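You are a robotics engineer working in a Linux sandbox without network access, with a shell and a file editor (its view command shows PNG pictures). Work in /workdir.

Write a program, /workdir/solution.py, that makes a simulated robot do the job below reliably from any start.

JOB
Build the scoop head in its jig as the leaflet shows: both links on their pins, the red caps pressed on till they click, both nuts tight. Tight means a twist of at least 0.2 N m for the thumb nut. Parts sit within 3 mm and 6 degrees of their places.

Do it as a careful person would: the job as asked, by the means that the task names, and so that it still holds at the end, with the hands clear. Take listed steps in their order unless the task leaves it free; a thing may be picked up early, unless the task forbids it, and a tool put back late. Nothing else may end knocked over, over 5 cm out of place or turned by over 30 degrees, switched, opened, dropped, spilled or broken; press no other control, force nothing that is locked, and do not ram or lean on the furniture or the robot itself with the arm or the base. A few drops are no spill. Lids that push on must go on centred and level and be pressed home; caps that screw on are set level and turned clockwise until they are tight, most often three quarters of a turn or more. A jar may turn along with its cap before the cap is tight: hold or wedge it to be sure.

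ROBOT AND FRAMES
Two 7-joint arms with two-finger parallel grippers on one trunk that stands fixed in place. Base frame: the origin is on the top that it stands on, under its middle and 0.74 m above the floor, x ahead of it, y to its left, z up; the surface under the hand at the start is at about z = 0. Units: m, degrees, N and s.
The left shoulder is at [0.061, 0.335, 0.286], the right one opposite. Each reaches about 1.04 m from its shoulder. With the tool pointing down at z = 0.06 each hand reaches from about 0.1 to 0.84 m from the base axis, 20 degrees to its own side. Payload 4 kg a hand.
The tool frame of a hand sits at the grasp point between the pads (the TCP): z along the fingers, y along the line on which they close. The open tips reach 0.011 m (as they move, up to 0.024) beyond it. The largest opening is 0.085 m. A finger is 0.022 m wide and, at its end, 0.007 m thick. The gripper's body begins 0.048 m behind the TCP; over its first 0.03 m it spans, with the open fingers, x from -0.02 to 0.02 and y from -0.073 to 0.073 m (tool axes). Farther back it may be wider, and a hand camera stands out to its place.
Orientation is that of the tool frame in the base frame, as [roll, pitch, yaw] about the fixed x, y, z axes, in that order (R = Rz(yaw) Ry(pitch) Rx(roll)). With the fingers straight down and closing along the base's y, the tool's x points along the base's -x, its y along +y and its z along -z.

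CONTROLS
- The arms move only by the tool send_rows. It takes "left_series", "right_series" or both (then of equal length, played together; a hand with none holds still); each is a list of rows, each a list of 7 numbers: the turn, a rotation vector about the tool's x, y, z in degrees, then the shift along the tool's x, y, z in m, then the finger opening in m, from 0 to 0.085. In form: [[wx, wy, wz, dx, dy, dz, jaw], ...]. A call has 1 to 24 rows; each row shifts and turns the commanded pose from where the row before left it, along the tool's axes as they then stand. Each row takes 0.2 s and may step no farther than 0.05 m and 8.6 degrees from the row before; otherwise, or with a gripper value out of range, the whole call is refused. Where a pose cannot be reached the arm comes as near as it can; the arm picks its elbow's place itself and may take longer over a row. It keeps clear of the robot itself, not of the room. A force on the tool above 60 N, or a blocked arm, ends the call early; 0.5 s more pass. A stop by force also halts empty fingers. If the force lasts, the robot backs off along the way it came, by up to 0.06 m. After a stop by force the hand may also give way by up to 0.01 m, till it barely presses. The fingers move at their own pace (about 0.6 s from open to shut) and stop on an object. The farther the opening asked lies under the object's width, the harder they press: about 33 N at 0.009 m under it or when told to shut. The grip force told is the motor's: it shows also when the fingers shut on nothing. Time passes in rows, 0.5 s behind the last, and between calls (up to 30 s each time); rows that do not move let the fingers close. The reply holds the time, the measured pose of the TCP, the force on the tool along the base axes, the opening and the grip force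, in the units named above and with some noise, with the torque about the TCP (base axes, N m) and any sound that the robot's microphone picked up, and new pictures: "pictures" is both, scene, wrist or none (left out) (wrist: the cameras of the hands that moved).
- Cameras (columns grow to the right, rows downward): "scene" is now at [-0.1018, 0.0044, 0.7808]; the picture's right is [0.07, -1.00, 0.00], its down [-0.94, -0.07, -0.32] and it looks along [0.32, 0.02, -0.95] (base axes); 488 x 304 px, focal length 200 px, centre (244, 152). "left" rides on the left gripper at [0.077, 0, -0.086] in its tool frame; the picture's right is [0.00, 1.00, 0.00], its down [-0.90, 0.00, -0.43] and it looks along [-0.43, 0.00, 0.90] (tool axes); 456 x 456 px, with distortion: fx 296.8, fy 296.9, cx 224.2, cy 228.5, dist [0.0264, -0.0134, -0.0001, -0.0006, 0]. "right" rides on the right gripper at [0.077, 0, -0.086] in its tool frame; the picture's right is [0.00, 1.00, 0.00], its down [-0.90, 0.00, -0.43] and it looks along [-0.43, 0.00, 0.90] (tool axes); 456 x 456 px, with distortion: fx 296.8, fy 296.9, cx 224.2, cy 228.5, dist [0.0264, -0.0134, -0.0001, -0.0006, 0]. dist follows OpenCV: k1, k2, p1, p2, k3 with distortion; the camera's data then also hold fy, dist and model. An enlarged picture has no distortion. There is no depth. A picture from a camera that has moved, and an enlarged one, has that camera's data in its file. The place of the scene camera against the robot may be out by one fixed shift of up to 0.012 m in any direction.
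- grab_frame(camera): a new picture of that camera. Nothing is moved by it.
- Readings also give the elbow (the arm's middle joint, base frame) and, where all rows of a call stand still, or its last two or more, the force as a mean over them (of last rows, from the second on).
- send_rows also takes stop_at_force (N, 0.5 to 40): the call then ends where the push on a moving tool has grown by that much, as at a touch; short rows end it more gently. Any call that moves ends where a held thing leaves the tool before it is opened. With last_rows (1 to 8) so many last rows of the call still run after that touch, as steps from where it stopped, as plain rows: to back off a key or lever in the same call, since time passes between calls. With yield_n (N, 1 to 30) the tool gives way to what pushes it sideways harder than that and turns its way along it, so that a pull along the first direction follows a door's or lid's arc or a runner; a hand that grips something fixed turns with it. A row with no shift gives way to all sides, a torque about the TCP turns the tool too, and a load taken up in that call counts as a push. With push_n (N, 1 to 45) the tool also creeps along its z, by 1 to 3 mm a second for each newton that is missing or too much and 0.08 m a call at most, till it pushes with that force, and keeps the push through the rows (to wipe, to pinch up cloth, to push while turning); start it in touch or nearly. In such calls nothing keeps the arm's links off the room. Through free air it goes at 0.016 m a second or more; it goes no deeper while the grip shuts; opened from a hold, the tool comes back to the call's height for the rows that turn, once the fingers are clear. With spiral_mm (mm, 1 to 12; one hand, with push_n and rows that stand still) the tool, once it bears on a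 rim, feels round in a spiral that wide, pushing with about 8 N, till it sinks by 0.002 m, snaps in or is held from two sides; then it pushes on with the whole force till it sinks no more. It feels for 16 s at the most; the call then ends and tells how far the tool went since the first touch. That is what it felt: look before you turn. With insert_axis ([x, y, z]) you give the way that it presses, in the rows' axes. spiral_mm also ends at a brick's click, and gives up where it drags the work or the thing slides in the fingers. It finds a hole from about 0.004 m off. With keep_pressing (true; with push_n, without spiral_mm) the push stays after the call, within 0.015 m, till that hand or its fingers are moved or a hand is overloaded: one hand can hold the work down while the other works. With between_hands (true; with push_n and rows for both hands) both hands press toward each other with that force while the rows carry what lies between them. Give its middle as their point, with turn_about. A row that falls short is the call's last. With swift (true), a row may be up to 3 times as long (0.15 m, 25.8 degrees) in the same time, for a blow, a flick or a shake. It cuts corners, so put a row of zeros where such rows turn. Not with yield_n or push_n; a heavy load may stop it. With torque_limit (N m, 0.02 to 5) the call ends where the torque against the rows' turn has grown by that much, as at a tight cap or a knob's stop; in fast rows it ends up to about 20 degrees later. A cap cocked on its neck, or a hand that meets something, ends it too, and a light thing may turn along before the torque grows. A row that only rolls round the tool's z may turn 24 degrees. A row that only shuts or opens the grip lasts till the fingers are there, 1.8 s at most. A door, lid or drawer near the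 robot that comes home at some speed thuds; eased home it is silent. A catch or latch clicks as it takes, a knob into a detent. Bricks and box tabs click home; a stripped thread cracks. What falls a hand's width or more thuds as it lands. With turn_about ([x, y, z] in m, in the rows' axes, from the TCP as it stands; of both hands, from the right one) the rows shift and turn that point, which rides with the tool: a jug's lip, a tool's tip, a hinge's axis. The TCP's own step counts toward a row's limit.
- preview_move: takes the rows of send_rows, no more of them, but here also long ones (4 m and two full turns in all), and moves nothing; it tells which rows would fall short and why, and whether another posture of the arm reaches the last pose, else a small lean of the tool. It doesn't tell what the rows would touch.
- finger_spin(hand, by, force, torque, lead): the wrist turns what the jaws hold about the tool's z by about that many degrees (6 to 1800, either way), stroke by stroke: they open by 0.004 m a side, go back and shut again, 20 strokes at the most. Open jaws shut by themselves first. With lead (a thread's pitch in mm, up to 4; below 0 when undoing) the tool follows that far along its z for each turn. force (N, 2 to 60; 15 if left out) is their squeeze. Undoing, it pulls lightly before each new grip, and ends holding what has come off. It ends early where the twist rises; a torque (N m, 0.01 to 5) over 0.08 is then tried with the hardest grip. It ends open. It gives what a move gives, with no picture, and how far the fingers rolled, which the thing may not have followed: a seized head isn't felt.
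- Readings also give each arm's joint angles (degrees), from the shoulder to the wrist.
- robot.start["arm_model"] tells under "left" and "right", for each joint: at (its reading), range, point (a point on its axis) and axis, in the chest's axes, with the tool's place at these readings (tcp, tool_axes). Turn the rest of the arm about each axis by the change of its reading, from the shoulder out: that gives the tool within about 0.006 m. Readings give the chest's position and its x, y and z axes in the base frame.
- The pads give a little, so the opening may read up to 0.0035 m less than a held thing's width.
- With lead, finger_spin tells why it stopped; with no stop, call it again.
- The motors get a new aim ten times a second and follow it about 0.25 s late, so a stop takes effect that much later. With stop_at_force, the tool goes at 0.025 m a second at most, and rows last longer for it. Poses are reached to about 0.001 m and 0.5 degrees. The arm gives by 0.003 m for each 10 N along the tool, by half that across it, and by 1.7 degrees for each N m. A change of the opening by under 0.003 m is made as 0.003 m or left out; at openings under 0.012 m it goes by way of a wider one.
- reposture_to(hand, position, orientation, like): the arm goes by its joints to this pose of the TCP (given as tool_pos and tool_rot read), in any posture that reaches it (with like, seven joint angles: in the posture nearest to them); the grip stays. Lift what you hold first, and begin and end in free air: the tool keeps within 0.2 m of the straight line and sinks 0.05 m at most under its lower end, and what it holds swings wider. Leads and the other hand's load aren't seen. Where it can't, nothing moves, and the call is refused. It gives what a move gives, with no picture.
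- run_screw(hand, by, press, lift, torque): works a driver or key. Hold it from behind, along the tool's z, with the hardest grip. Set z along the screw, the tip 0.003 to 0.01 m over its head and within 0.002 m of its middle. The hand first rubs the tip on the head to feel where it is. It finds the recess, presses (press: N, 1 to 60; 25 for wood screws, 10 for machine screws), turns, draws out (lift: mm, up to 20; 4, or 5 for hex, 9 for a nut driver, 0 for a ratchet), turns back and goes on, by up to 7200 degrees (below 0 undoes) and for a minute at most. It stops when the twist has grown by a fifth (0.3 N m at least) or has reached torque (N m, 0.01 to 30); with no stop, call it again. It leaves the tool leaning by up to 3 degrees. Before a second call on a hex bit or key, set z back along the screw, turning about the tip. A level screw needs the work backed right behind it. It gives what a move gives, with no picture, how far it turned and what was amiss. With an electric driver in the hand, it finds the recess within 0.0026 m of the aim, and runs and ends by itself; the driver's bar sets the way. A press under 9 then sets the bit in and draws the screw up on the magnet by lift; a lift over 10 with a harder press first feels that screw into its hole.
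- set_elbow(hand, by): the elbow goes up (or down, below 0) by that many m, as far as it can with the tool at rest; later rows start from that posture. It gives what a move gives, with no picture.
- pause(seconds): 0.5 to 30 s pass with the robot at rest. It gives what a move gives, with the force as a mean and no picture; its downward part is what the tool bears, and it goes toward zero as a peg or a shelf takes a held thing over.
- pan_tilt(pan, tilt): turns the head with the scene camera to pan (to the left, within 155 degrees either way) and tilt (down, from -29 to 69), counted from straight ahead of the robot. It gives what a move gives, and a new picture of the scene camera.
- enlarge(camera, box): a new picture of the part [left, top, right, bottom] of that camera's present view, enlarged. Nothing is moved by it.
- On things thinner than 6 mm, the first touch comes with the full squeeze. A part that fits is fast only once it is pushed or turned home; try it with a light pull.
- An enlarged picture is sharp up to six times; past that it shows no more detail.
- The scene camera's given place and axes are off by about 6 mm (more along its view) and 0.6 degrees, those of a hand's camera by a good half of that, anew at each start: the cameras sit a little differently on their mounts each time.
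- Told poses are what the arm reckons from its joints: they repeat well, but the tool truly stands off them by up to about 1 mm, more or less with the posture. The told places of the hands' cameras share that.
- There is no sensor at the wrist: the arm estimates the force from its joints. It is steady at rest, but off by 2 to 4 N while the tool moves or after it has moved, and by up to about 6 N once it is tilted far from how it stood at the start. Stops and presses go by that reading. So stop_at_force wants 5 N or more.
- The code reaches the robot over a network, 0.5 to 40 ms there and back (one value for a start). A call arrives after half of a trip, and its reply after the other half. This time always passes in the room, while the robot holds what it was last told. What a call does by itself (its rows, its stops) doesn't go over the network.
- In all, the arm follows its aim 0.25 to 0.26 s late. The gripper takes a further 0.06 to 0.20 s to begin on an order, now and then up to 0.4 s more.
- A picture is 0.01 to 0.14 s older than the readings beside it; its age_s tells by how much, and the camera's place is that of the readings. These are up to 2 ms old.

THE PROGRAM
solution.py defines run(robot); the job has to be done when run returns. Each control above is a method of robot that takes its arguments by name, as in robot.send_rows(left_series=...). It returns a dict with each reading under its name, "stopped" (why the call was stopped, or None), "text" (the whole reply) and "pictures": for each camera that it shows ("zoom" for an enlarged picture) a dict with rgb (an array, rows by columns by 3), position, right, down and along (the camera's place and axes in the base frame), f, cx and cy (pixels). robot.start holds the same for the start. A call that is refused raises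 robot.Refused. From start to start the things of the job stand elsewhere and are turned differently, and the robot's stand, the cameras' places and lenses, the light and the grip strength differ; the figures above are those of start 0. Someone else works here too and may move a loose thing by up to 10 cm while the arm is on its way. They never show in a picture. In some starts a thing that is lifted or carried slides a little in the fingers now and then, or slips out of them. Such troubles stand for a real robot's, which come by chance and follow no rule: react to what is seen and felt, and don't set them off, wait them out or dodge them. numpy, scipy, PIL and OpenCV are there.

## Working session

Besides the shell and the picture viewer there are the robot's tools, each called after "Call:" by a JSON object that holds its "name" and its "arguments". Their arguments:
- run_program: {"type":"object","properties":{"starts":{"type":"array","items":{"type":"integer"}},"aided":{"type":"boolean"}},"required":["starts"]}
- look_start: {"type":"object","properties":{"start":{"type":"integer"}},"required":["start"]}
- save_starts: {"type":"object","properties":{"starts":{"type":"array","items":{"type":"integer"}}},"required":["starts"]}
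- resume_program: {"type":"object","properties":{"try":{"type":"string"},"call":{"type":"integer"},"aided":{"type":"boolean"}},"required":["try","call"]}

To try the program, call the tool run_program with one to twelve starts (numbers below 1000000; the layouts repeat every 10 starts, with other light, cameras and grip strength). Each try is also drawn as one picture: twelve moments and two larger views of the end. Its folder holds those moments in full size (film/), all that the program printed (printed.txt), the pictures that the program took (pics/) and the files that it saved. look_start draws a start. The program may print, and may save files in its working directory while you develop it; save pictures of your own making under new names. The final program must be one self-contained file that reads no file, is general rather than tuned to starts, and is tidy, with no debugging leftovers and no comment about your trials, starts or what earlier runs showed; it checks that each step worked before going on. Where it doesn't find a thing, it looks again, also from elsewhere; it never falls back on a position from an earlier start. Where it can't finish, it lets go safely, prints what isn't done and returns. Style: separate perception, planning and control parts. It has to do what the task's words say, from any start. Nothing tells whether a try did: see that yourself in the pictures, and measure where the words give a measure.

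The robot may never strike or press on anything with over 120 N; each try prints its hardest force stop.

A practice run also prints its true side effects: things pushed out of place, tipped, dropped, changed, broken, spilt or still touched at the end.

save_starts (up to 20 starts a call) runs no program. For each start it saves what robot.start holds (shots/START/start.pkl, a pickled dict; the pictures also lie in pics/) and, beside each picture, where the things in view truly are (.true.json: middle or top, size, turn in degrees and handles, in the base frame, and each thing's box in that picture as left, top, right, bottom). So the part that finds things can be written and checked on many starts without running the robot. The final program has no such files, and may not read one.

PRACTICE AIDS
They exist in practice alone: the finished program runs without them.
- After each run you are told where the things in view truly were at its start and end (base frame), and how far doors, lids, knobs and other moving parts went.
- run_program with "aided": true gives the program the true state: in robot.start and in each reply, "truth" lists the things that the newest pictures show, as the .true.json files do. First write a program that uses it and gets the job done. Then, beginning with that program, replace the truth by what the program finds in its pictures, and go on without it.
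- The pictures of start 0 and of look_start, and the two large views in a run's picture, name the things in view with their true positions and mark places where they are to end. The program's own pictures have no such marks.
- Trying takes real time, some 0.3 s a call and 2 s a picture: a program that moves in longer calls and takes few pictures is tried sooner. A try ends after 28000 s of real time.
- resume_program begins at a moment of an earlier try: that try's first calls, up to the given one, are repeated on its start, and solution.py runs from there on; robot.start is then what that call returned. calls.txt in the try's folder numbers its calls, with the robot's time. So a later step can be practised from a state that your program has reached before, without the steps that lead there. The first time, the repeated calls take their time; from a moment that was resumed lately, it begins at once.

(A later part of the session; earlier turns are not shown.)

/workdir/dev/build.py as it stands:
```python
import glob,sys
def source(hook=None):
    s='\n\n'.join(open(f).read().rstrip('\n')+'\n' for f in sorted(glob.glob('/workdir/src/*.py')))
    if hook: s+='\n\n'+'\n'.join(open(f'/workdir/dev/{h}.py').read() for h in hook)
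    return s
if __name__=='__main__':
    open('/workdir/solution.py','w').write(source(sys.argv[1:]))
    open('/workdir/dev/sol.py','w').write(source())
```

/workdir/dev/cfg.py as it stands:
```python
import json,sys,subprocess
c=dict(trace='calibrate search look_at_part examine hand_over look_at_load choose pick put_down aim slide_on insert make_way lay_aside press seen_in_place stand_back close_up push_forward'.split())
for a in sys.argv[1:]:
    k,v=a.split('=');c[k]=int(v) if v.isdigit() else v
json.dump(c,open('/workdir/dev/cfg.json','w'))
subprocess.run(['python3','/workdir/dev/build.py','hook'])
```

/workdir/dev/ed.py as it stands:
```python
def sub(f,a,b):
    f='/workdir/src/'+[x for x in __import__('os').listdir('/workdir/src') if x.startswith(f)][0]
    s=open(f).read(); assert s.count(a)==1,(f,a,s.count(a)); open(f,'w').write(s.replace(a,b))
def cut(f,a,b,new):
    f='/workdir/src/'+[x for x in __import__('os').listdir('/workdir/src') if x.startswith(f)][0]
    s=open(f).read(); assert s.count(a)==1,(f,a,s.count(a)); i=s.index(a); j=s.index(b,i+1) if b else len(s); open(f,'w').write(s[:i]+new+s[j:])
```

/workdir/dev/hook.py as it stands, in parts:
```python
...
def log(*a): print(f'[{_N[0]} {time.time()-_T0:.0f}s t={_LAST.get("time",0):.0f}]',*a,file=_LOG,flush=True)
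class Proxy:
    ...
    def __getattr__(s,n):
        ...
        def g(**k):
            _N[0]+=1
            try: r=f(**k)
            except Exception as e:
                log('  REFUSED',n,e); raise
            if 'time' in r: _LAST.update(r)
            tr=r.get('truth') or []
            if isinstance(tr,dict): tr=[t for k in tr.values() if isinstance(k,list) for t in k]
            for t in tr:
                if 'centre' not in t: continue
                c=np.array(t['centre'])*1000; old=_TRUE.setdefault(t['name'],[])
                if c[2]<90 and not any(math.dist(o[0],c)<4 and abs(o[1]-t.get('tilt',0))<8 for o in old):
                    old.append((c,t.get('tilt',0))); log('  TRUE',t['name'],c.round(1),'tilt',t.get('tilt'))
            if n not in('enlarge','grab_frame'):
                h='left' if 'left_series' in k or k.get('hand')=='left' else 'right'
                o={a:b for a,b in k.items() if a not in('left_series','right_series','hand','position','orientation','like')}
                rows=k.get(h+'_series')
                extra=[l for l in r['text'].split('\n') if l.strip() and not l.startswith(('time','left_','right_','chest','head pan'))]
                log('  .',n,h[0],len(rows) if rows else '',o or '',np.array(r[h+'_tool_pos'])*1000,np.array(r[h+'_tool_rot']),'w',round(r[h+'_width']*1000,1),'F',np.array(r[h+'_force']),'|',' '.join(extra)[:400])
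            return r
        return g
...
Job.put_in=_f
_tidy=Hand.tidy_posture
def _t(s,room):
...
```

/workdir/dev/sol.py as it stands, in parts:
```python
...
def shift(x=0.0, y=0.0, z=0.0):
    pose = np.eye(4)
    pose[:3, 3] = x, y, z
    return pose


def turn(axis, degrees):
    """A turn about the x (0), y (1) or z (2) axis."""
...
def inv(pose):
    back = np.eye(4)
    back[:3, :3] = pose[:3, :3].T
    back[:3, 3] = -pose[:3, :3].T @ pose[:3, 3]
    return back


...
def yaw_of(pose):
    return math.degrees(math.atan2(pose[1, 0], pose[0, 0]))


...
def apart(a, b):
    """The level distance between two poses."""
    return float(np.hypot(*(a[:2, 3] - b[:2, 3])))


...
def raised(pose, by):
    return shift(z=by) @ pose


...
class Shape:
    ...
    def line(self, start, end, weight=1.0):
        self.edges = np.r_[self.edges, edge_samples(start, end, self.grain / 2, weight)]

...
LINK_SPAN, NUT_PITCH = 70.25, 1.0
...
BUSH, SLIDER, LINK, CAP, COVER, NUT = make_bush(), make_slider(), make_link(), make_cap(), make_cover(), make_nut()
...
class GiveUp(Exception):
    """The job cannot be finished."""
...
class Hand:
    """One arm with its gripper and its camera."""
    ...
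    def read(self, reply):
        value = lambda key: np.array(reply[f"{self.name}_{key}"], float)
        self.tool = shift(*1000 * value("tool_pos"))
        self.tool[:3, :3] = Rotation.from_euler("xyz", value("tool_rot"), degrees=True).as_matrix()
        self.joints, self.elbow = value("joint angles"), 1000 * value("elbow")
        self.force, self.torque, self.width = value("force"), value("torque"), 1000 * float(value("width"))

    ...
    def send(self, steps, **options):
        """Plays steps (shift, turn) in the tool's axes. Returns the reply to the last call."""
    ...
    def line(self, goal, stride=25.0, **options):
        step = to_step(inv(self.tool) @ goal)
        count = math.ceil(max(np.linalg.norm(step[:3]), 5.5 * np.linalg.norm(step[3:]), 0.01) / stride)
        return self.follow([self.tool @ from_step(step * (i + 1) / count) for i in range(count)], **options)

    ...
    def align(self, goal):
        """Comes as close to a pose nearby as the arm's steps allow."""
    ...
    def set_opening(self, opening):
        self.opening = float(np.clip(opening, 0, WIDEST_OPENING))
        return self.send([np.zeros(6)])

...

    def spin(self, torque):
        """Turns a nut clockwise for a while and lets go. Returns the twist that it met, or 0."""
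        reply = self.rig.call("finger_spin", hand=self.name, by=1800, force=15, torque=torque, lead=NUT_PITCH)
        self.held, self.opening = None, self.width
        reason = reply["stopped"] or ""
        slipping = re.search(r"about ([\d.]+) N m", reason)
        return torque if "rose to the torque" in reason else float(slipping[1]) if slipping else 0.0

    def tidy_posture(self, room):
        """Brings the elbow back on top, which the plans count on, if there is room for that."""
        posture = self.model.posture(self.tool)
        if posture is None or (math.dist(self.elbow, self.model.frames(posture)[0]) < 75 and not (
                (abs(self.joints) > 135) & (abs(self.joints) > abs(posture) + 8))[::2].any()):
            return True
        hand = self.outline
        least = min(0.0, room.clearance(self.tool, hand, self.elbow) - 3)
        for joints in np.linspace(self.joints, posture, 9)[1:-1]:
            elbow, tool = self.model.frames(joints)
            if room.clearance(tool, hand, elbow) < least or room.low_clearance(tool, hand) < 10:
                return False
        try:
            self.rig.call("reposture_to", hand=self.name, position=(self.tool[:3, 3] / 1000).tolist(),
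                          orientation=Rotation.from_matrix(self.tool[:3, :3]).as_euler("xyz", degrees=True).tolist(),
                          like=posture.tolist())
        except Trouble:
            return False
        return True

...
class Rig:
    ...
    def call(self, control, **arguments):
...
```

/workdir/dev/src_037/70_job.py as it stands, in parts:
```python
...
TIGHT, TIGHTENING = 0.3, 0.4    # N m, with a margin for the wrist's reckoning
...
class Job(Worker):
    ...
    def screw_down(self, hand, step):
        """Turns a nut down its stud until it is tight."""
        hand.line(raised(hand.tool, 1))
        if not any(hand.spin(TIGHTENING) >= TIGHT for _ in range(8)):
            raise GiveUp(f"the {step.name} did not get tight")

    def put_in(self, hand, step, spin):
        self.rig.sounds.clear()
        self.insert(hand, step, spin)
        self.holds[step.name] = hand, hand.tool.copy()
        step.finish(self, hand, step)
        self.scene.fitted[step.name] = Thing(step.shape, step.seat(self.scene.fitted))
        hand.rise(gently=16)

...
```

```bash
cd /workdir; cat > dev/x1.py <<'E'
for h in job.rig.hands: h.read(robot.start); h.opening=h.width
hand.held=None
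_N[0]=524; robot.start.setdefault('pictures',{})['scene']={'rgb':np.zeros((304,488,3))}
def truth():
    r=robot.grab_frame(camera=hand.name)
    tr=r.get('truth') or []
    if isinstance(tr,dict): tr=[t for k in tr.values() if isinstance(k,list) for t in k]
    return [t['yaw'] for t in tr if 'nut' in t['name'] and abs(t['centre'][1])<.01]
def steps(tag,n,by,see=True):
    for i in range(n):
        r=hand.send([[0,0,0,0,0,by]]); log('  S',tag,round(yaw_of(hand.tool),1),round(hand.torque[2],2),round(hand.width,1),r[hand.name+'_gripper_force'],truth() if see else '')
g=shift(227.3,0,108)@turn(2,-150)@turn(0,180)
hand.align(g)
steps('free-',4,-4,False); steps('free+',10,4,False)
hand.set_opening(0)
steps('undo',16,-4)
steps('do',26,4)
hand.set_opening(39); steps('free+',4,4,False)
E
python3 dev/cfg.py resume=/workdir/runs/037_start84/st/0512_held_back_nut.pkl exec=/workdir/dev/x1.py views=0
```

```text
(no output)
```

Call:
{"name": "resume_program", "arguments": {"try": "037_start84", "call": 524, "aided": true}}

```text
start 84: the program ran to its end; ended at 1089 s after 107 calls; force stops 0; side effects: none; picture: runs/041_start84/film.png
truly, at the start (base frame, m): scoop jaw middle [0.112, 0.07, 0.029], turned -9.0 degrees; bush middle [0.36, 0.099, 0.01], turned -44.0 degrees; link middle [0.186, 0.291, 0.019], turned -85.0 degrees; scoop jaw middle [0.246, -0.319, 0.029], turned 84.0 degrees; slider middle [0.201, 0.168, 0.009], turned -100.0 degrees; cover plate middle [0.351, -0.182, 0.004], turned 10.0 degrees; pin cap middle [0.305, 0.088, 0.007], turned -5.0 degrees; thumb nut middle [0.312, 0.267, 0.017], turned 102.0 degrees; scoop leaflet middle [0.526, 0.019, 0.133], turned -82.0 degrees; parts board middle [0.243, 0.297, 0.009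], turned -85.0 degrees
truly, at the end (base frame, m): scoop jaw middle [0.204, -0.167, 0.051], turned 1.0 degrees; scoop jaw middle [0.251, -0.167, 0.051], turned 0.0 degrees; link middle [0.203, -0.113, 0.066], turned 70.0 degrees; slider middle [0.227, -0.03, 0.061], turned 0.0 degrees; cover plate middle [0.227, -0.06, 0.075], turned 0.0 degrees; thumb nut middle [0.227, -0.05, 0.088], turned -154.0 degrees; thumb nut middle [0.227, 0.0, 0.088], turned 68.0 degrees; scoop leaflet middle [0.526, 0.019, 0.133], turned -82.0 degrees; parts board middle [0.243, 0.297, 0.009], turned -85.0 degrees; parts board middle [0.228, -0.515, 0.009], turned -89.0 degrees; safety goggles middle [0.592, -0.565, 0.037], turned -105.0 degrees
calls 631 real 289 sim 1089.0
```

```bash
cd /workdir; grep "  S \|Trace\|Error" runs/041_start84/log.txt | cut -d']' -f2- | cut -c1-100
```

```text
   S free- -146.1 -0.1 39.1 0.1 
   S free- -142.2 -0.08 39.1 0.0 
   S free- -138.1 -0.18 39.1 0.0 
   S free- -134.1 -0.26 39.1 0.2 
   S free+ -138.1 -0.05 39.1 0.1 
   S free+ -142.2 -0.05 39.1 0.1 
   S free+ -146.1 -0.07 39.1 0.0 
   S free+ -150.0 -0.02 39.1 0.0 
   S free+ -154.2 -0.08 39.1 0.0 
   S free+ -158.1 -0.15 39.1 0.1 
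   S free+ -162.0 -0.07 39.1 0.0 
   S free+ -165.9 -0.1 39.1 0.0 
   S free+ -170.0 -0.1 39.1 0.1 
   S free+ -173.9 -0.06 39.1 0.1 
   S undo -170.8 -0.22 26.5 20.8 [71.0]
   S undo -166.3 -0.17 26.5 20.6 [71.0]
   S undo -162.5 -0.27 26.5 21.0 [71.0]
   S undo -158.1 -0.09 25.8 21.0 [71.0]
   S undo -154.7 -0.26 25.5 21.0 [71.0]
   S undo -150.6 -0.45 25.8 20.6 [71.0]
   S undo -146.7 -0.26 25.8 20.5 [75.0]
   S undo -142.6 -0.36 25.8 20.0 [79.0]
   S undo -138.2 -0.41 25.8 21.0 [83.0]
   S undo -134.5 -0.29 25.8 20.9 [87.0]
   S undo -130.2 -0.17 25.8 21.4 [91.0]
   S undo -126.1 -0.11 25.8 20.5 [95.0]
   S undo -122.1 -0.14 25.8 21.1 [99.0]
   S undo -118.3 0.02 25.8 20.6 [103.0]
   S undo -114.3 0.0 25.8 21.1 [107.0]
   S undo -110.3 -0.03 25.8 21.3 [111.0]
   S do -114.0 -0.05 25.8 20.3 [108.0]
   S do -117.9 0.1 25.8 21.4 [104.0]
   S do -122.0 -0.02 25.8 20.9 [100.0]
   S do -125.8 0.05 25.8 21.2 [96.0]
   S do -129.8 -0.02 25.8 21.5 [92.0]
   S do -133.8 0.07 25.8 20.8 [88.0]
   S do -137.8 0.04 25.8 20.9 [85.0]
   S do -141.7 0.04 25.5 21.0 [81.0]
   S do -145.6 0.02 25.5 20.7 [79.0]
   S do -149.4 0.19 25.5 20.2 [76.0]
   S do -153.5 0.23 25.5 20.6 [73.0]
   S do -157.2 0.24 25.8 20.7 [71.0]
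   S do -161.4 0.02 25.8 20.9 [69.0]
   S do -165.6 -0.08 26.5 21.0 [69.0]
   S do -169.9 0.11 26.5 20.5 [69.0]
   S do -173.9 -0.03 26.5 20.8 [69.0]
   S do -177.8 -0.1 26.5 21.2 [69.0]
   S do 178.0 -0.02 25.8 20.7 [69.0]
   S do 174.5 0.24 25.5 20.9 [69.0]
   S do 170.7 0.25 25.8 20.8 [69.0]
   S do 166.4 0.15 25.8 20.7 [68.0]
   S do 162.3 0.16 26.5 21.1 [68.0]
   S do 158.5 0.1 26.5 21.1 [68.0]
   S do 154.0 0.2 26.5 21.1 [68.0]
   S do 150.3 0.07 25.8 21.0 [68.0]
   S do 146.0 0.05 25.8 20.8 [68.0]
   S free+ 142.0 -0.13 39.1 0.1 
   S free+ 137.7 0.0 39.1 0.1 
   S free+ 134.0 0.0 39.1 0.0 
   S free+ 129.9 0.09 39.1 0.1 
```

```bash
cd /workdir; sed -n 560,680p src/70_job.py
```

```text
    # ---- the whole job ----

    def do(self, step):
        self.search(JIG)
        if any(hand.held for hand in self.rig.hands):
            raise Trouble("a hand is not free")
        if step.name not in self.scene.fitted:
            if out_of_reach(self.scene.fitted):
                self.close_up()
            hand, plan = self.fetch(step.shape, self.landing(step))
            self.put_in(hand, step, yaw_of(inv(self.scene.jig.pose) @ plan.goal))
        self.check(step)

    def recover(self):
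        """Brings the hands up into free air, with nothing in them."""
        for hand in self.rig.hands:
            with suppress(Trouble):
                hand.rise(gently=8 * (lowest(hand.tool, hand.outline) < SAFE_LEVEL - 5))
                if hand.held:
                    self.lay_aside(hand)

    def stand_back(self):
        """Takes both arms away from the middle of the table and looks at it afresh."""
        for hand in self.rig.hands:
            with suppress(Trouble):
                self.make_way(hand, beads((100, 0, 300), (600, 0, 300), 120))
        self.scene.forget()
        self.scene.update(self.rig.overview())

    def persist(self, step):
        """Tries a step until it has worked."""
        for attempt in range(14):
            try:
                self.margin = WIDE_MARGIN if attempt < 5 else NARROW_MARGIN
                return self.do(step)
            except Trouble as trouble:
                print(f"{step.name}: {trouble}")
                self.recover()
                if attempt % 3 == 2:
                    self.stand_back()
        raise GiveUp(f"the {step.name} could not be put in")

    def report(self, steps):
        """Looks once more at the caps and the cover, which keep all other parts in."""
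        hand, _ = self.holds[steps[-1].name]
        unseen = [step.name for step in steps if step.shape in (CAP, COVER) and not self.seen_in_place(hand, step)]
        print(f"All parts went in, but these do not show now: {', '.join(unseen)}." if unseen
              else "The scoop head is built.")

    def run(self):
        steps, done = leaflet_steps(), 0
        try:
            for step in steps:
                self.persist(step)
                done += 1
            self.report(steps)
        except Exception as reason:
            print(f"Stopped: {reason}. Not done: {', '.join(step.name for step in steps[done:])}.")
            self.recover()
        for hand in self.rig.hands:
            with suppress(Trouble):
                hand.rise(180)


def run(robot):
    Job(robot).run()
```

```bash
cd /workdir; sed -n 75,395p src/70_job.py
```

```text
    def room(self, hand, leave_out=(), as_if_alone=False):
        other = self.rig.other(hand)
        return Room(hand.model, self.scene, other.model.column if as_if_alone else other.body, self.margin, leave_out)

    def route(self, hand, goal, as_if_alone=False, thorough=True):
        room = self.room(hand, as_if_alone=as_if_alone)
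        return find_route(room, hand.tool, goal, hand.envelope, bool(hand.held), thorough)

    def go_over(self, hand, pose, also=np.empty((0, 4))):
        """Takes a hand through the air to a pose, or as near above it as is safe.

        The other arm makes way if it has to, also for the way down and for a line of sight, given as balls.
        """
        other, goal = self.rig.other(hand), lifted(pose, hand.envelope)
        if hand.model.posture(pose) is None or hand.model.posture(goal) is None:
            raise Trouble(f"the {hand.name} arm does not reach that far")
        outline = bulk(hand.envelope)
        needed = np.r_[hand.model.body(pose, outline), hand.model.body(goal, outline), also]
        in_the_way = ball_gap(needed, other.body[len(other.model.column):]) < 10
        hand.tidy_posture(self.room(hand))
        route = None if in_the_way else self.route(hand, goal, thorough=False)
        if route is None and (route := self.route(hand, goal, as_if_alone=True)) is not None:
            sweep = np.concatenate([needed] + [hand.model.body(stop, outline) for leg in route for stop in leg[::-2]])
            if not self.make_way(other, sweep):
                route = self.route(hand, goal) if not in_the_way or self.make_way(other, needed) else None
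        if route is None:
            raise Trouble(f"no way was found for the {hand.name} arm")
        hand.fly(route, self.room(hand))

    def make_way(self, hand, sweep):
        """Takes an arm out of the way of some balls. Returns whether it could."""
        hand.tidy_posture(self.room(hand))
        poses = waiting_poses(self.room(hand), hand.tool, hand.envelope, sweep,
                              (self.scene.jig or self.scene.table).pose)
        for thorough, pose in itertools.product((False, True), poses[:5]):
            route = self.route(hand, pose, thorough=thorough)
            if route is not None:
                hand.fly(route, self.room(hand))
                hand.waiting = True
                return True
        return False

    # ---- looking ----

    def look(self, hand, thing, attitude, distance=225.0, screens=Solids(), earlier=()):
        """A wide view of a thing from about that attitude, past some screens and unlike the earlier views."""
        points = carry(thing.pose, thing.shape.marks[::5])
        candidates = look_attitudes(attitude, points, screens, [thing.centre - view.eye for view in earlier])
        for as_if_alone, choice in ((False, candidates[:10]), (True, candidates), (False, candidates[10:])):
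            room = self.room(hand, as_if_alone=as_if_alone)
            for pose in itertools.islice(viewpoints(room, hand.mount, hand.outline, points, distance, choice), 3):
                with suppress(Trouble):
                    self.go_over(hand, pose, beads((pose @ hand.mount)[:3, 3], thing.centre, 20))
                    return hand.picture()
        raise Trouble(f"the {hand.name} hand found no place from which to see the {thing.shape.name}")

    def calibrate(self, hand):
        """Learns how the hand's camera sits, from several views of the jig."""
        if hand.calibrated:
            return
        scene, sightings = self.scene, []
        points = carry(scene.jig.pose, at_height(rectangle(-130, 70, -40, 40), 20))
        poses = list(viewpoints(self.room(hand, as_if_alone=True), hand.mount, hand_balls(WIDEST_OPENING), points, 270,
                                attitudes(30, (0, 20, 35)), 10))
        hand.opening = WIDEST_OPENING
        for pose in sorted(spread_out(poses, 4), key=lambda pose: hand.model.to_polar(pose)[5]):
            with suppress(Trouble):
                self.go_over(hand, pose, beads((pose @ hand.mount)[:3, 3], scene.jig.centre, 40))
                fit = scene.sight_jig(hand.picture(), [fit.pose for _, fit in sightings[-1:]])
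                if fit.support > 0.6:
                    sightings.append((hand.tool.copy(), fit))
        result = calibrate(hand.mount, sightings) if len(sightings) > 1 else None
        if result is None:
            scene.jig = scene.jig if sightings else None
            raise Trouble(f"the {hand.name} camera did not find the jig")
        before = scene.jig.centre
        hand.mount, scene.jig.pose = result
        hand.calibrated = True
        if not self.rig.head_offset.any():
            self.rig.head_offset = (scene.jig.centre - before) * (1, 1, 0)
            scene.correct(self.rig.head_offset)

    def examine(self, hand, part):
        """Finds out from three sides whether this is a part, and how it lies. Returns the views."""
        scene, views, guess = self.scene, [], part.pose
        for _ in range(5):
            scene.update(self.look(hand, part, hand.tool, screens=solids_of(scene.assembly()), earlier=views))
            views = views[-2:] + [hand.picture(part.centre, part.shape.radius + 25)]
            support = scene.measure_fallen(views, part, guess)
            if support < 0.45:
                break
            if len(views) == 3 and support > 0.7:
                scene.confirm(part)
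                return views
        scene.dismiss(part)
        raise Trouble(f"the {part.shape.name} is not where it seemed to be")

    def survey(self, view, shape):
        """Takes in a view. If a part of this kind is astray, examines whatever may be it."""
        scene = self.scene
        scene.update(view)
        if shape not in scene.astray:
            return
        for part in [part for part in scene.of_kind(shape) if not part.sure] + scene.suspects(view, shape):
            for hand in sorted(self.rig.hands, key=lambda hand: math.dist(hand.model.shoulder, part.centre)):
                if not scene.knows(shape) and not scene.settled(part):
                    with suppress(Trouble):
                        self.calibrate(hand)
                        self.examine(hand, part)
            if not part.sure and not scene.knows(shape) and not scene.settled(part):
                scene.dismiss(part)

    def look_over(self, shape):
        """Looks at the parts of the table that do not count as seen, until this kind is found."""
        scene = self.scene
        bare_ground = scene.backdrop() + scene.assembly()[:shape not in scene.astray]
        scene.seen |= solids_of(bare_ground).distance(scene.cells + (0, 0, 5)) < 10
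        while not scene.knows(shape) and not scene.seen.all():
            cells = np.flatnonzero(~scene.seen)
            spots = scene.spots()[cells]
            options = [(hand, *search_view(self.room(hand, as_if_alone=True), hand.mount, hand.outline, spots))
                       for hand in self.rig.hands]
            hand, pose, seen = max(options, key=lambda option: option[2].sum())
            if seen.sum() < 3:
                break
            scene.seen[cells[seen]] = True
            with suppress(Trouble):
                self.go_over(hand, pose, beads((pose @ hand.mount)[:3, 3], spots[seen].mean(0), 50))
                self.survey(hand.picture(), shape)

    def search(self, shape):
        """Finds things of this kind: where none has looked yet, where the table is not bare, and at last anywhere."""
        scene = self.scene
        while self.rig.dropped:
            scene.lose(self.rig.dropped.pop())
        for attempt in range(4):
            if scene.knows(shape):
                break
            if attempt > 1:
                scene.decoys.clear()
                scene.astray |= {shape} - {JIG}
            if attempt or shape in scene.astray:
                self.survey(self.rig.overview(), shape)
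            if attempt:
                scene.seen &= scene.bare & (attempt < 3)
            self.look_over(shape)
        if not (scene.jig if shape is JIG else scene.of_kind(shape)):
            raise GiveUp(f"the {shape.name} is nowhere to be seen")

    def look_at_part(self, hand, plan):
        """Finds the plan's part again from close by. Returns it, and the views that show how it lies."""
        scene, part = self.scene, plan.part
        for _ in range(3):
            scene.update(self.look(hand, part, plan.grasp))
            before, part = part, scene.nearest(part.shape, part.centre, 150) or part
            if math.dist(part.centre, before.centre) < 50:
                break
        if part.sure or part.shape not in scene.astray:
            views = [hand.picture(part.centre, part.shape.radius + 14)]
            if scene.measure_loose(views, part, 0.85 if part.sure else 0.8):
                return part, views
        return part, self.examine(hand, part)

    def look_at_load(self, hand):
        """Measures how the part lies in the fingers. Returns the view, and whether it showed the part."""
        held = hand.held
        view = hand.picture(hand.load.centre, held.shape.radius + 14)
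        fit = fit_held(view, held, hand.tool)
        shown = fit.support > 0.66
        if shown:
            held.pose = inv(hand.tool) @ fit.pose
        return view, shown

    # ---- choosing ----

    def plans(self, parts, seat, favourite):
        """Hands with plans to get one of these parts to the seat, then to better places; the best first."""
        hands, shape = self.rig.hands, parts[0].shape
        hand_of = {hand.model: hand for hand in hands}

        def effort(plan):
            hand = hand_of[plan.arm]
            spins = [hand.model.to_polar(pose)[5] for pose in (hand.tool, plan.grasp, plan.delivery)]
            return (abs(np.diff(spins)).sum() / 20 + apart(plan.grasp, shift(*hand.model.shoulder)) / 60
                    + 8 * hand.waiting + 8 * (not hand.calibrated) - 30 * (hand is favourite) - plan.merit)

        rooms = {part: [self.room(hand, [part], True) for hand in hands] for part in parts}
        if seat is None:
            handy = [list(holds(shape, [shape.grip], [0]))] * len(hands)
        else:
            ways = [seatings(self.room(hand, parts, True), shape, self.scene.jig.pose @ seat) for hand in hands]
            handy = [sorted((hold for hold, _ in way), key=lambda hold: hold.cost) for way in ways]
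            direct = [plan for part in parts for room, way in zip(rooms[part], ways)
                      for plan in direct_plans(room, part, way)]
            for plan in sorted(direct, key=effort)[:4]:
                yield hand_of[plan.arm], plan
        for part in sorted(parts, key=lambda part: part.toppled):
            for plan in sorted(staging_plans(rooms[part], self.scene, part, handy), key=effort):
                yield hand_of[plan.arm], plan

    def choose(self, groups, seat, favourite=None):
        """The best plan that can be carried out for the first group of parts that has one.

        The margins are narrowed only if there is none. Parts that cannot be taken at all are sought afresh.
        """
        for parts, self.margin in itertools.product(filter(None, groups), (WIDE_MARGIN, NARROW_MARGIN)):
            for hand, plan in itertools.islice(self.plans(parts, seat, favourite), 16):
                if can_carry(self.room(hand, [plan.part], True), plan):
                    return hand, plan
        for part in itertools.chain(*groups):
            if part.sure:
                self.scene.dismiss(part)
            self.scene.astray.add(part.shape)
        raise Trouble(f"no way was found to take the {part.shape.name}")

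    # ---- handling ----

    def close_on(self, hand, plan, views):
        """From just above the part, looks at it once more, goes down and grips it."""
        scene, part, planned = self.scene, plan.part, plan.grasp
        view, least = hand.picture(part.centre, part.shape.radius + 12), 0.5 if part.sure else 0.6
        if not (scene.measure_loose([view], part, least) and scene.measure_loose([view] + views, part, least)
                and much_alike(plan.grasp, planned)):
            raise Trouble(f"the {part.shape.name} does not lie as it did")
        hand.align(plan.hover)
        if hand.lower(hand.tool[2, 3] - plan.grasp[2, 3], 8):
            raise Trouble(f"the fingers met something at the {part.shape.name}")
        hand.take(part.shape, plan.hold, plan.grasp)
        scene.loose.remove(part)

    def pick(self, hand, plan, views):
        grasp, hover, hand.opening = plan.grasp, plan.hover, plan.opening
        way_in = way_up(self.room(hand, [plan.part], True), hover, hand_balls(plan.opening))
        beside = way_in[0] if way_in else hover
        self.scene.misses.append(grasp)
        self.go_over(hand, beside, hand.model.body(grasp, bulk(hand.envelope)))
        hand.via([beside, hover], 20)
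        try:
            self.close_on(hand, plan, views)
        except Trouble:
            hand.via([hover, beside], 6)
            raise
        self.scene.misses.clear()
        hand.line(raised(hand.tool, 8), 4)
        hand.via(way_up(self.room(hand), hand.tool, hand.outline) or [], 15)
        hand.rise()
        hand.check_load()

    def hand_over(self, giver, plan):
        """Passes the held part to the other hand in the air, which can then put it down the right way up."""
        taker, shape = self.rig.other(giver), plan.part.shape
        self.go_over(giver, plan.delivery)
        self.look_at_load(giver)
        grasp, taker.opening = giver.load.pose @ plan.onward.pose, plan.onward.width + HANDOVER_PLAY
        route = self.route(taker, grasp @ STAND_OFF)
        if route is None:
            raise Trouble(f"the hands found no way to pass the {shape.name}")
        taker.fly(route, self.room(taker))
        giver.check_load()
        try:
            if taker.line(grasp, 10, stop_at_force=10)["stopped"]:
                raise Trouble(f"the fingers met something at the {shape.name}")
            taker.take(shape, plan.onward, grasp)
            giver.release(HANDOVER_PLAY)
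        finally:
            idle = giver if taker.held else taker
            idle.line(idle.tool @ STAND_OFF, 10)
        self.lay_aside(taker)
        if taker.held:
            raise Trouble(f"no place was found for the {shape.name}")

    def put_down(self, hand, pose):
        """Sets the held part on the table, after a look whether the place is still free."""
        held = hand.held
        self.go_over(hand, pose @ inv(held.pose))
        view = hand.picture()
        _, shown = self.look_at_load(hand)
        view.blank_out(hand.load, 4)
        self.scene.update(view)
        goal = pose @ inv(held.pose)
        if self.room(hand).low_clearance(goal, hand.outline) < 3:
            raise Trouble(f"the place for the {held.shape.name} is taken")
        hand.line(raised(goal, 25), 20)
        if hand.lower(17, 8):
            raise Trouble(f"the {held.shape.name} met something on its way down")
        hand.lower(11, 6, 1.5)
        if not shown:
            self.scene.astray.add(held.shape)
        sure = shown and (lean_of(pose) > 1 or held.shape in self.scene.astray)
        self.scene.loose.append(Thing(held.shape, pose, sure))
        hand.release(8 if shown else 26)
        hand.rise(gently=16)

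    def lay_aside(self, hand):
        """Puts the held part down at some free place."""
        room, load = self.room(hand, as_if_alone=True), hand.load
        goals = (goal for place in free_poses(self.scene, load, load.centre)
                 for ease, goal in placings(room, load.shape, place, hand.hold, 8, 4)[:1] if ease > 5)
        for goal in itertools.islice(goals, 0, 40, 8):
            with suppress(Trouble):
                self.put_down(hand, goal)
            if not hand.held:
                return
            hand.rise()

    def fetch(self, shape, seat):
        """Gets a part of this kind into a hand that can seat it. Returns the hand and its plan.

        A part that has fallen on the jig is taken first, and what lies on top of a part is moved before it.
        """
        scene = self.scene
        for _ in range(8):
            self.search(shape)
            parts = [part for part in scene.of_kind(shape) if not scene.riders(part)]
            parts, goal = (parts, seat) if parts else (scene.riders(scene.of_kind(shape)[0])[:1], None)
            hand, plan = self.choose([[part for part in parts if scene.on_jig(part) == fallen]
                                      for fallen in (True, False)], goal)
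            self.calibrate(hand)
            part, views = self.look_at_part(hand, plan)
            if scene.riders(part):
```

```bash
cd /workdir; grep -n "def seatings" -A28 src/50_planning.py; grep -n "def holds" -A32 src/50_planning.py; grep -n "^import\|^from" src/*.py; grep -n "re\.\(search\|match\|find\)" src/*.py; sed -n 194,270p src/60_control.py
```

```text
346:def seatings(room, shape, seat):
347-    """The upright holds with which this arm can seat a part, each with the part's pose for it."""
348-    return [(replace(hold, cost=hold.cost - ease), goal) for hold in holds(shape, [shape.grip], [0])
349-            for ease, goal in placings(room, shape, seat, hold, 1, -0.6)[:1]]
350-
351-
352-def direct_plans(room, part, ways):
353-    """The ways for this arm to take a part from above and put it straight in its seat."""
354-    for hold, goal in [] if part.toppled else ways:
355-        for plan in grasps(room, part, itertools.product(same_turns(part.shape), [hold])):
356-            yield replace(plan, goal=goal)
357-
358-
359-def free_poses(scene, part, near):
360-    """Poses on the bare table with room all round the part; those near a point and far from the edge first."""
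361-    shape = part.shape
362-    own = (part.solids.distance(scene.cells + (0, 0, part.centre[2])) < 25) & (part in scene.loose)
363-    taken = cKDTree(scene.cells[~(scene.bare | own & scene.seen) | (scene.table.inset(scene.cells) < 40), :2])
364-    things = solids_of([thing for thing in scene.loose if thing is not part] + scene.assembly() + scene.backdrop())
365-    outline = shape.balls[::3, :3] * (1, 1, 0)
366-    spots = scene.cells[taken.query(scene.cells[:, :2])[0] > 38][::3]
367-    costs = np.hypot(*(spots - near)[:, :2].T) + 3 * np.maximum(SAFE_INSET - scene.table.inset(spots), 0)
368-    for spot in spots[np.argsort(costs)]:
369-        for yaw in range(0, shape.symmetry or 1, 30):
370-            pose = flat(*spot, yaw) @ shift(*-shape.centre[:2])
371-            points = carry(pose, outline)
372-            if taken.query(points[:, :2])[0].min() > 28 and things.distance(points + (0, 0, 4)).min() > 30:
373-                yield pose
374-
183:def holds(shape, grips, leans):
184-    """The ways to hold a part that stands upright; the tool leans about its closing axis."""
185-    spots = [(grip, spot) for grip in grips for spot in grip.spots]
186-    for (rank, (grip, spot)), lean in itertools.product(enumerate(spots), leans):
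187-        for yaw in grip.yaws if shape.symmetry else [0]:
188-            pose = pinch((*spot, grip.top - 0.4 * grip.depth), yaw, lean, 0.6 * grip.depth, grip.width)
189-            if clear_of(shape, pose, [grip.width + (3 if grip is shape.grip else 8)]):
190-                cost = 4 * rank + abs(lean) / 2 + 8 * (grip is not shape.grip) + 3 * (yaw and shape in JAWS.values())
191-                yield Hold(pose, grip.width, cost, np.eye(4))
192-
193-
194-def clamps(shape):
195-    """Where the fingers can shut on a part however it lies: a point, their closing line and the width."""
196-    for grip in shape.grips:
197-        for (x, y), side in itertools.product(grip.spots * (grip.yaws == ACROSS), (1, -1)[:1 + bool(shape.symmetry)]):
198-            for z in {round(grip.top - 4.5), round(grip.top / 2), round(min(grip.top / 2, 6))}:
199-                yield (x, y, z), (0, side, 0), grip.width
200-            for edge in (1, -1) * bool(shape.symmetry):
201-                yield (x, y + edge * (grip.width / 2 - 5), grip.top / 2), (0, 0, side), grip.top
202-
203-
204-def clear_of(shape, pose, openings):
205-    """Whether the hand, at this pose in a part's frame, can open that far without touching the part."""
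206-    hand = carry_balls(pose, np.concatenate([PALM, *map(finger_balls, openings)]))
207-    return (shape.solids.distance(hand[:, :3]) - hand[:, 3]).min() > 0
208-
209-
210-def rest_for(part, pose, width):
211-    """How to put down a toppled part that is held like that, and the cost of it; or None.
212-
213-    It is stood up if it can be. Else a round part is laid on its side, and any other stays as it was.
214-    """
215-    shape = part.shape
src/10_geometry.py:7:import copy
src/10_geometry.py:8:import itertools
src/10_geometry.py:9:import math
src/10_geometry.py:10:import re
src/10_geometry.py:11:from contextlib import suppress
src/10_geometry.py:12:from dataclasses import dataclass, replace
src/10_geometry.py:13:from functools import cached_property, lru_cache
src/10_geometry.py:15:import cv2
src/10_geometry.py:16:import numpy as np
src/10_geometry.py:17:from scipy.linalg import block_diag
src/10_geometry.py:18:from scipy.optimize import least_squares
src/10_geometry.py:19:from scipy.spatial import ConvexHull, cKDTree
src/10_geometry.py:20:from scipy.spatial.transform import Rotation
src/60_control.py:150:        slipping = re.search(r"about ([\d.]+) N m", reason)

    # ---- looking ----

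    def picture(self, target=None, half_size=0.0):
        """A view of that much round a target, or of all that the camera sees."""
        self.rig.settle()
        focal, centre, size = self.lens
        half, middle = size // 2, np.array([size // 2] * 2)
        if target is not None:
            seen = carry(inv(self.tool @ self.mount), target)
            half = int(np.clip(focal * half_size / seen[2], size / 12, size / 2))
            middle = np.clip(centre + focal * seen[:2] / seen[2], half, size - half).astype(int)
        box = [int(edge) for edge in (*middle - half, *middle + half)]
        picture = self.rig.robot.enlarge(camera=self.name, box=box)["pictures"]["zoom"]
        self.tool[:3, :3] = (camera_pose(picture) @ inv(self.told_mount))[:3, :3]
        if target is None:
            self.table_colour = table_colour(picture["rgb"])
        opening = self.hold.width + 0.5 if self.held else min(self.width, WIDEST_OPENING)
        own = carry_balls(self.tool, hand_balls(opening) + (0, 0, 0, 1))
        others = np.r_[MAST, self.model.column, self.rig.other(self).body] + (0, 0, 0, 3)
        return View(picture["rgb"], self.tool @ self.mount, picture["f"],
                    (picture["cx"] - 0.5, picture["cy"] - 0.5), self.table_colour, np.r_[own, others])


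class Rig:
    """The robot: its two hands and its head camera."""

    def __init__(self, robot):
        self.robot = robot
        self.hands = [Hand(self, "left"), Hand(self, "right")]
        self.sounds = []
        self.dropped = []       # the parts that slipped out, each where that was noticed
        self.head_offset = np.zeros(3)
        self.at_rest = True

    def other(self, hand):
        return self.hands[hand is self.hands[0]]

    def call(self, control, **arguments):
        try:
            reply = getattr(self.robot, control)(**arguments)
        except self.robot.Refused as refusal:
            raise Trouble(f"{control} was refused: {refusal}") from refusal
        for hand in self.hands:
            hand.read(reply)
        self.at_rest = control == "pause"
        self.sounds += [line for line in reply["text"].splitlines() if line.startswith("heard")]
        return reply

    def settle(self):
        """Lets the arms come to rest, since a picture is older than the readings beside it."""
        if not self.at_rest:
            self.call("pause", seconds=0.5)

    def heard_click(self):
        return any("snap" in sound or "click" in sound for sound in self.sounds)

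    def overview(self):
        """The head camera's view, put together from enlarged tiles."""
        height, width = self.robot.start["pictures"]["scene"]["rgb"].shape[:2]
        w, h = width // 4, height // 4
        tiles = [[self.robot.enlarge(camera="scene", box=[w * i, h * j, w * i + w, h * j + h])["pictures"]["zoom"]
                  for i in range(4)] for j in range(4)]
        rgb = np.vstack([np.hstack([tile["rgb"] for tile in row]) for row in tiles])
        first = tiles[0][0]
        balls = np.concatenate([MAST] + [hand.body for hand in self.hands]) + (0, 0, 0, 8)
        return View(rgb, shift(*self.head_offset) @ camera_pose(first), first["f"],
                    (first["cx"] - 0.5, first["cy"] - 0.5), table_colour(rgb), balls)
```

```bash
cd /workdir/dev; cat > _e.py <<'E'
from ed import *
cut('60','    def spin(self, torque):','    def tidy_posture','''    def spin(self, torque):
        """Turns a nut clockwise for a while, or until it meets that twist, and lets go."""
        self.rig.call("finger_spin", hand=self.name, by=1800, force=15, torque=torque, lead=NUT_PITCH)
        self.held = None
        self.set_opening(NUT.grip.width + 13)

    def wring(self, torque):
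        """Turns a nut on with the hardest grip and lets go. Returns the twist at which it stands fast, or 0.

        A weak grip slips before that twist is reached; the nut's lobes then push the fingers apart.
        """
        def twist():
            self.send([np.array([0, 0, 0, 0, 0, 6])])
            return self.torque[2]

        opening, idle = self.opening, np.median([twist() for _ in range(3)])
        self.set_opening(0)
        most, widths = 0.0, [self.width]
        while most < torque and len(widths) <= 12:
            most = max(most, twist() - idle)
            widths.append(self.width)
        self.set_opening(opening)
        slipped = max(widths - np.minimum.accumulate(widths)) > 0.6
        return most if most >= torque or slipped else 0.0

''')
sub('10','import re\n','')
cut('70','''        hand.line(raised(hand.tool, 1))
        if not any(hand.spin''','    def put_in','''        seated = raised(self.scene.jig.pose @ step.seat(self.scene.fitted) @ hand.hold.pose, 1)
        hand.line(raised(hand.tool, 1))
        for _ in range(8):
            hand.spin(TIGHTENING)
            hand.line(seated @ turn(2, yaw_of(inv(seated) @ hand.tool) - 90))
            if hand.wring(TIGHTENING) >= TIGHT:
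                return
        raise GiveUp(f"the {step.name} did not get tight")

''')
E
python3 _e.py; cd ..; grep -n "def screw_down" -A14 src/70_job.py
python3 - <<'E'
import re
s=open('/workdir/dev/hook.py').read()
if '_wr=' not in s:
    s=s.replace("_tidy=Hand.tidy_posture","""_wr=Hand.wring
def _w(s,t):
    _LAST['tq']=[]; r=_wr(s,t); log('  WRING',round(r,2),_LAST.pop('tq')); return r
Hand.wring=_w
_tidy=Hand.tidy_posture""")
    s=s.replace("                rows=k.get(h+'_series')\n","""                rows=k.get(h+'_series')
                if 'tq' in _LAST:
                    _LAST['tq'].append((r[h+'_torque'][2],round(r[h+'_width']*1000,1),round(r[h+'_gripper_force']))); return r
""")
    open('/workdir/dev/hook.py','w').write(s)
E
grep -n "finger_spin\|spin" dev/dry.py | head; ls runs/037_start84/st | grep held_; python3 dev/cfg.py resume=/workdir/runs/037_start84/st/0512_held_back_nut.pkl views=0
```

```text
514:    def screw_down(self, hand, step):
515-        """Turns a nut down its stud until it is tight."""
516-        seated = raised(self.scene.jig.pose @ step.seat(self.scene.fitted) @ hand.hold.pose, 1)
517-        hand.line(raised(hand.tool, 1))
518-        for _ in range(8):
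519-            hand.spin(TIGHTENING)
520-            hand.line(seated @ turn(2, yaw_of(inv(seated) @ hand.tool) - 90))
521-            if hand.wring(TIGHTENING) >= TIGHT:
522-                return
523-        raise GiveUp(f"the {step.name} did not get tight")
524-
525-    def put_in(self, hand, step, spin):
526-        self.rig.sounds.clear()
527-        self.insert(hand, step, spin)
528-        self.holds[step.name] = hand, hand.tool.copy()
127:    H.spin=lambda s,t:(s.release(12),t)[1]
0045_held_left_jaw.pkl
0049_fit_held_left_jaw.pkl
0110_fit_held_right_jaw.pkl
0131_held_right_jaw.pkl
0135_fit_held_right_jaw.pkl
0161_held_front_bush.pkl
0166_fit_held_bush.pkl
0192_held_back_bush.pkl
0196_fit_held_bush.pkl
0222_held_slider.pkl
0227_fit_held_slider.pkl
0257_held_left_link.pkl
0262_fit_held_link.pkl
0292_fit_held_link.pkl
0314_held_right_link.pkl
0319_fit_held_link.pkl
0342_held_left_cap.pkl
0346_fit_held_cap.pkl
0375_fit_held_cap.pkl
0394_held_right_cap.pkl
0398_fit_held_cap.pkl
0422_held_cover.pkl
0426_fit_held_cover.pkl
0452_held_front_nut.pkl
0456_fit_held_nut.pkl
0490_fit_held_nut.pkl
0512_held_back_nut.pkl
0516_fit_held_nut.pkl
```

Call:
{"name": "resume_program", "arguments": {"try": "037_start84", "call": 512}}

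```text
start 84: the program ran to its end; ended at 1094 s after 97 calls; force stops 0; side effects: none; picture: runs/042_start84/film.png
truly, at the start (base frame, m): scoop jaw middle [0.112, 0.07, 0.029], turned -9.0 degrees; bush middle [0.36, 0.099, 0.01], turned -44.0 degrees; link middle [0.186, 0.291, 0.019], turned -85.0 degrees; scoop jaw middle [0.246, -0.319, 0.029], turned 84.0 degrees; slider middle [0.201, 0.168, 0.009], turned -100.0 degrees; cover plate middle [0.351, -0.182, 0.004], turned 10.0 degrees; pin cap middle [0.305, 0.088, 0.007], turned -5.0 degrees; thumb nut middle [0.312, 0.267, 0.017], turned 102.0 degrees; scoop leaflet middle [0.526, 0.019, 0.133], turned -82.0 degrees; parts board middle [0.243, 0.297, 0.009], turned -85.0 degrees
truly, at the end (base frame, m): scoop jaw middle [0.204, -0.167, 0.051], turned 1.0 degrees; bush middle [0.227, -0.05, 0.061], turned -180.0 degrees; link middle [0.251, -0.114, 0.066], turned 110.0 degrees; scoop jaw middle [0.251, -0.167, 0.051], turned 0.0 degrees; link middle [0.203, -0.113, 0.066], turned 70.0 degrees; slider middle [0.227, -0.03, 0.061], turned 0.0 degrees; cover plate middle [0.227, -0.06, 0.075], turned 0.0 degrees; pin cap middle [0.263, -0.146, 0.078], turned -20.0 degrees; thumb nut middle [0.227, -0.05, 0.088], turned -154.0 degrees; pin cap middle [0.191, -0.147, 0.078], turned 175.0 degrees; thumb nut middle [0.227, 0.0, 0.088], turned -107.0 degrees; scoop leaflet middle [0.526, 0.019, 0.133], turned -82.0 degrees; insulating tape middle [0.622, 0.345, 0.01], turned -90.0 degrees; parts board middle [0.243, 0.297, 0.009], turned -85.0 degrees
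front bush: the front bush is not in its place
Stopped: 'scene'. Not done: front bush, back bush, slider, left link, right link, left cap, right cap, cover, front nut, back nut.
calls 609 real 1420 sim 1093.9
```

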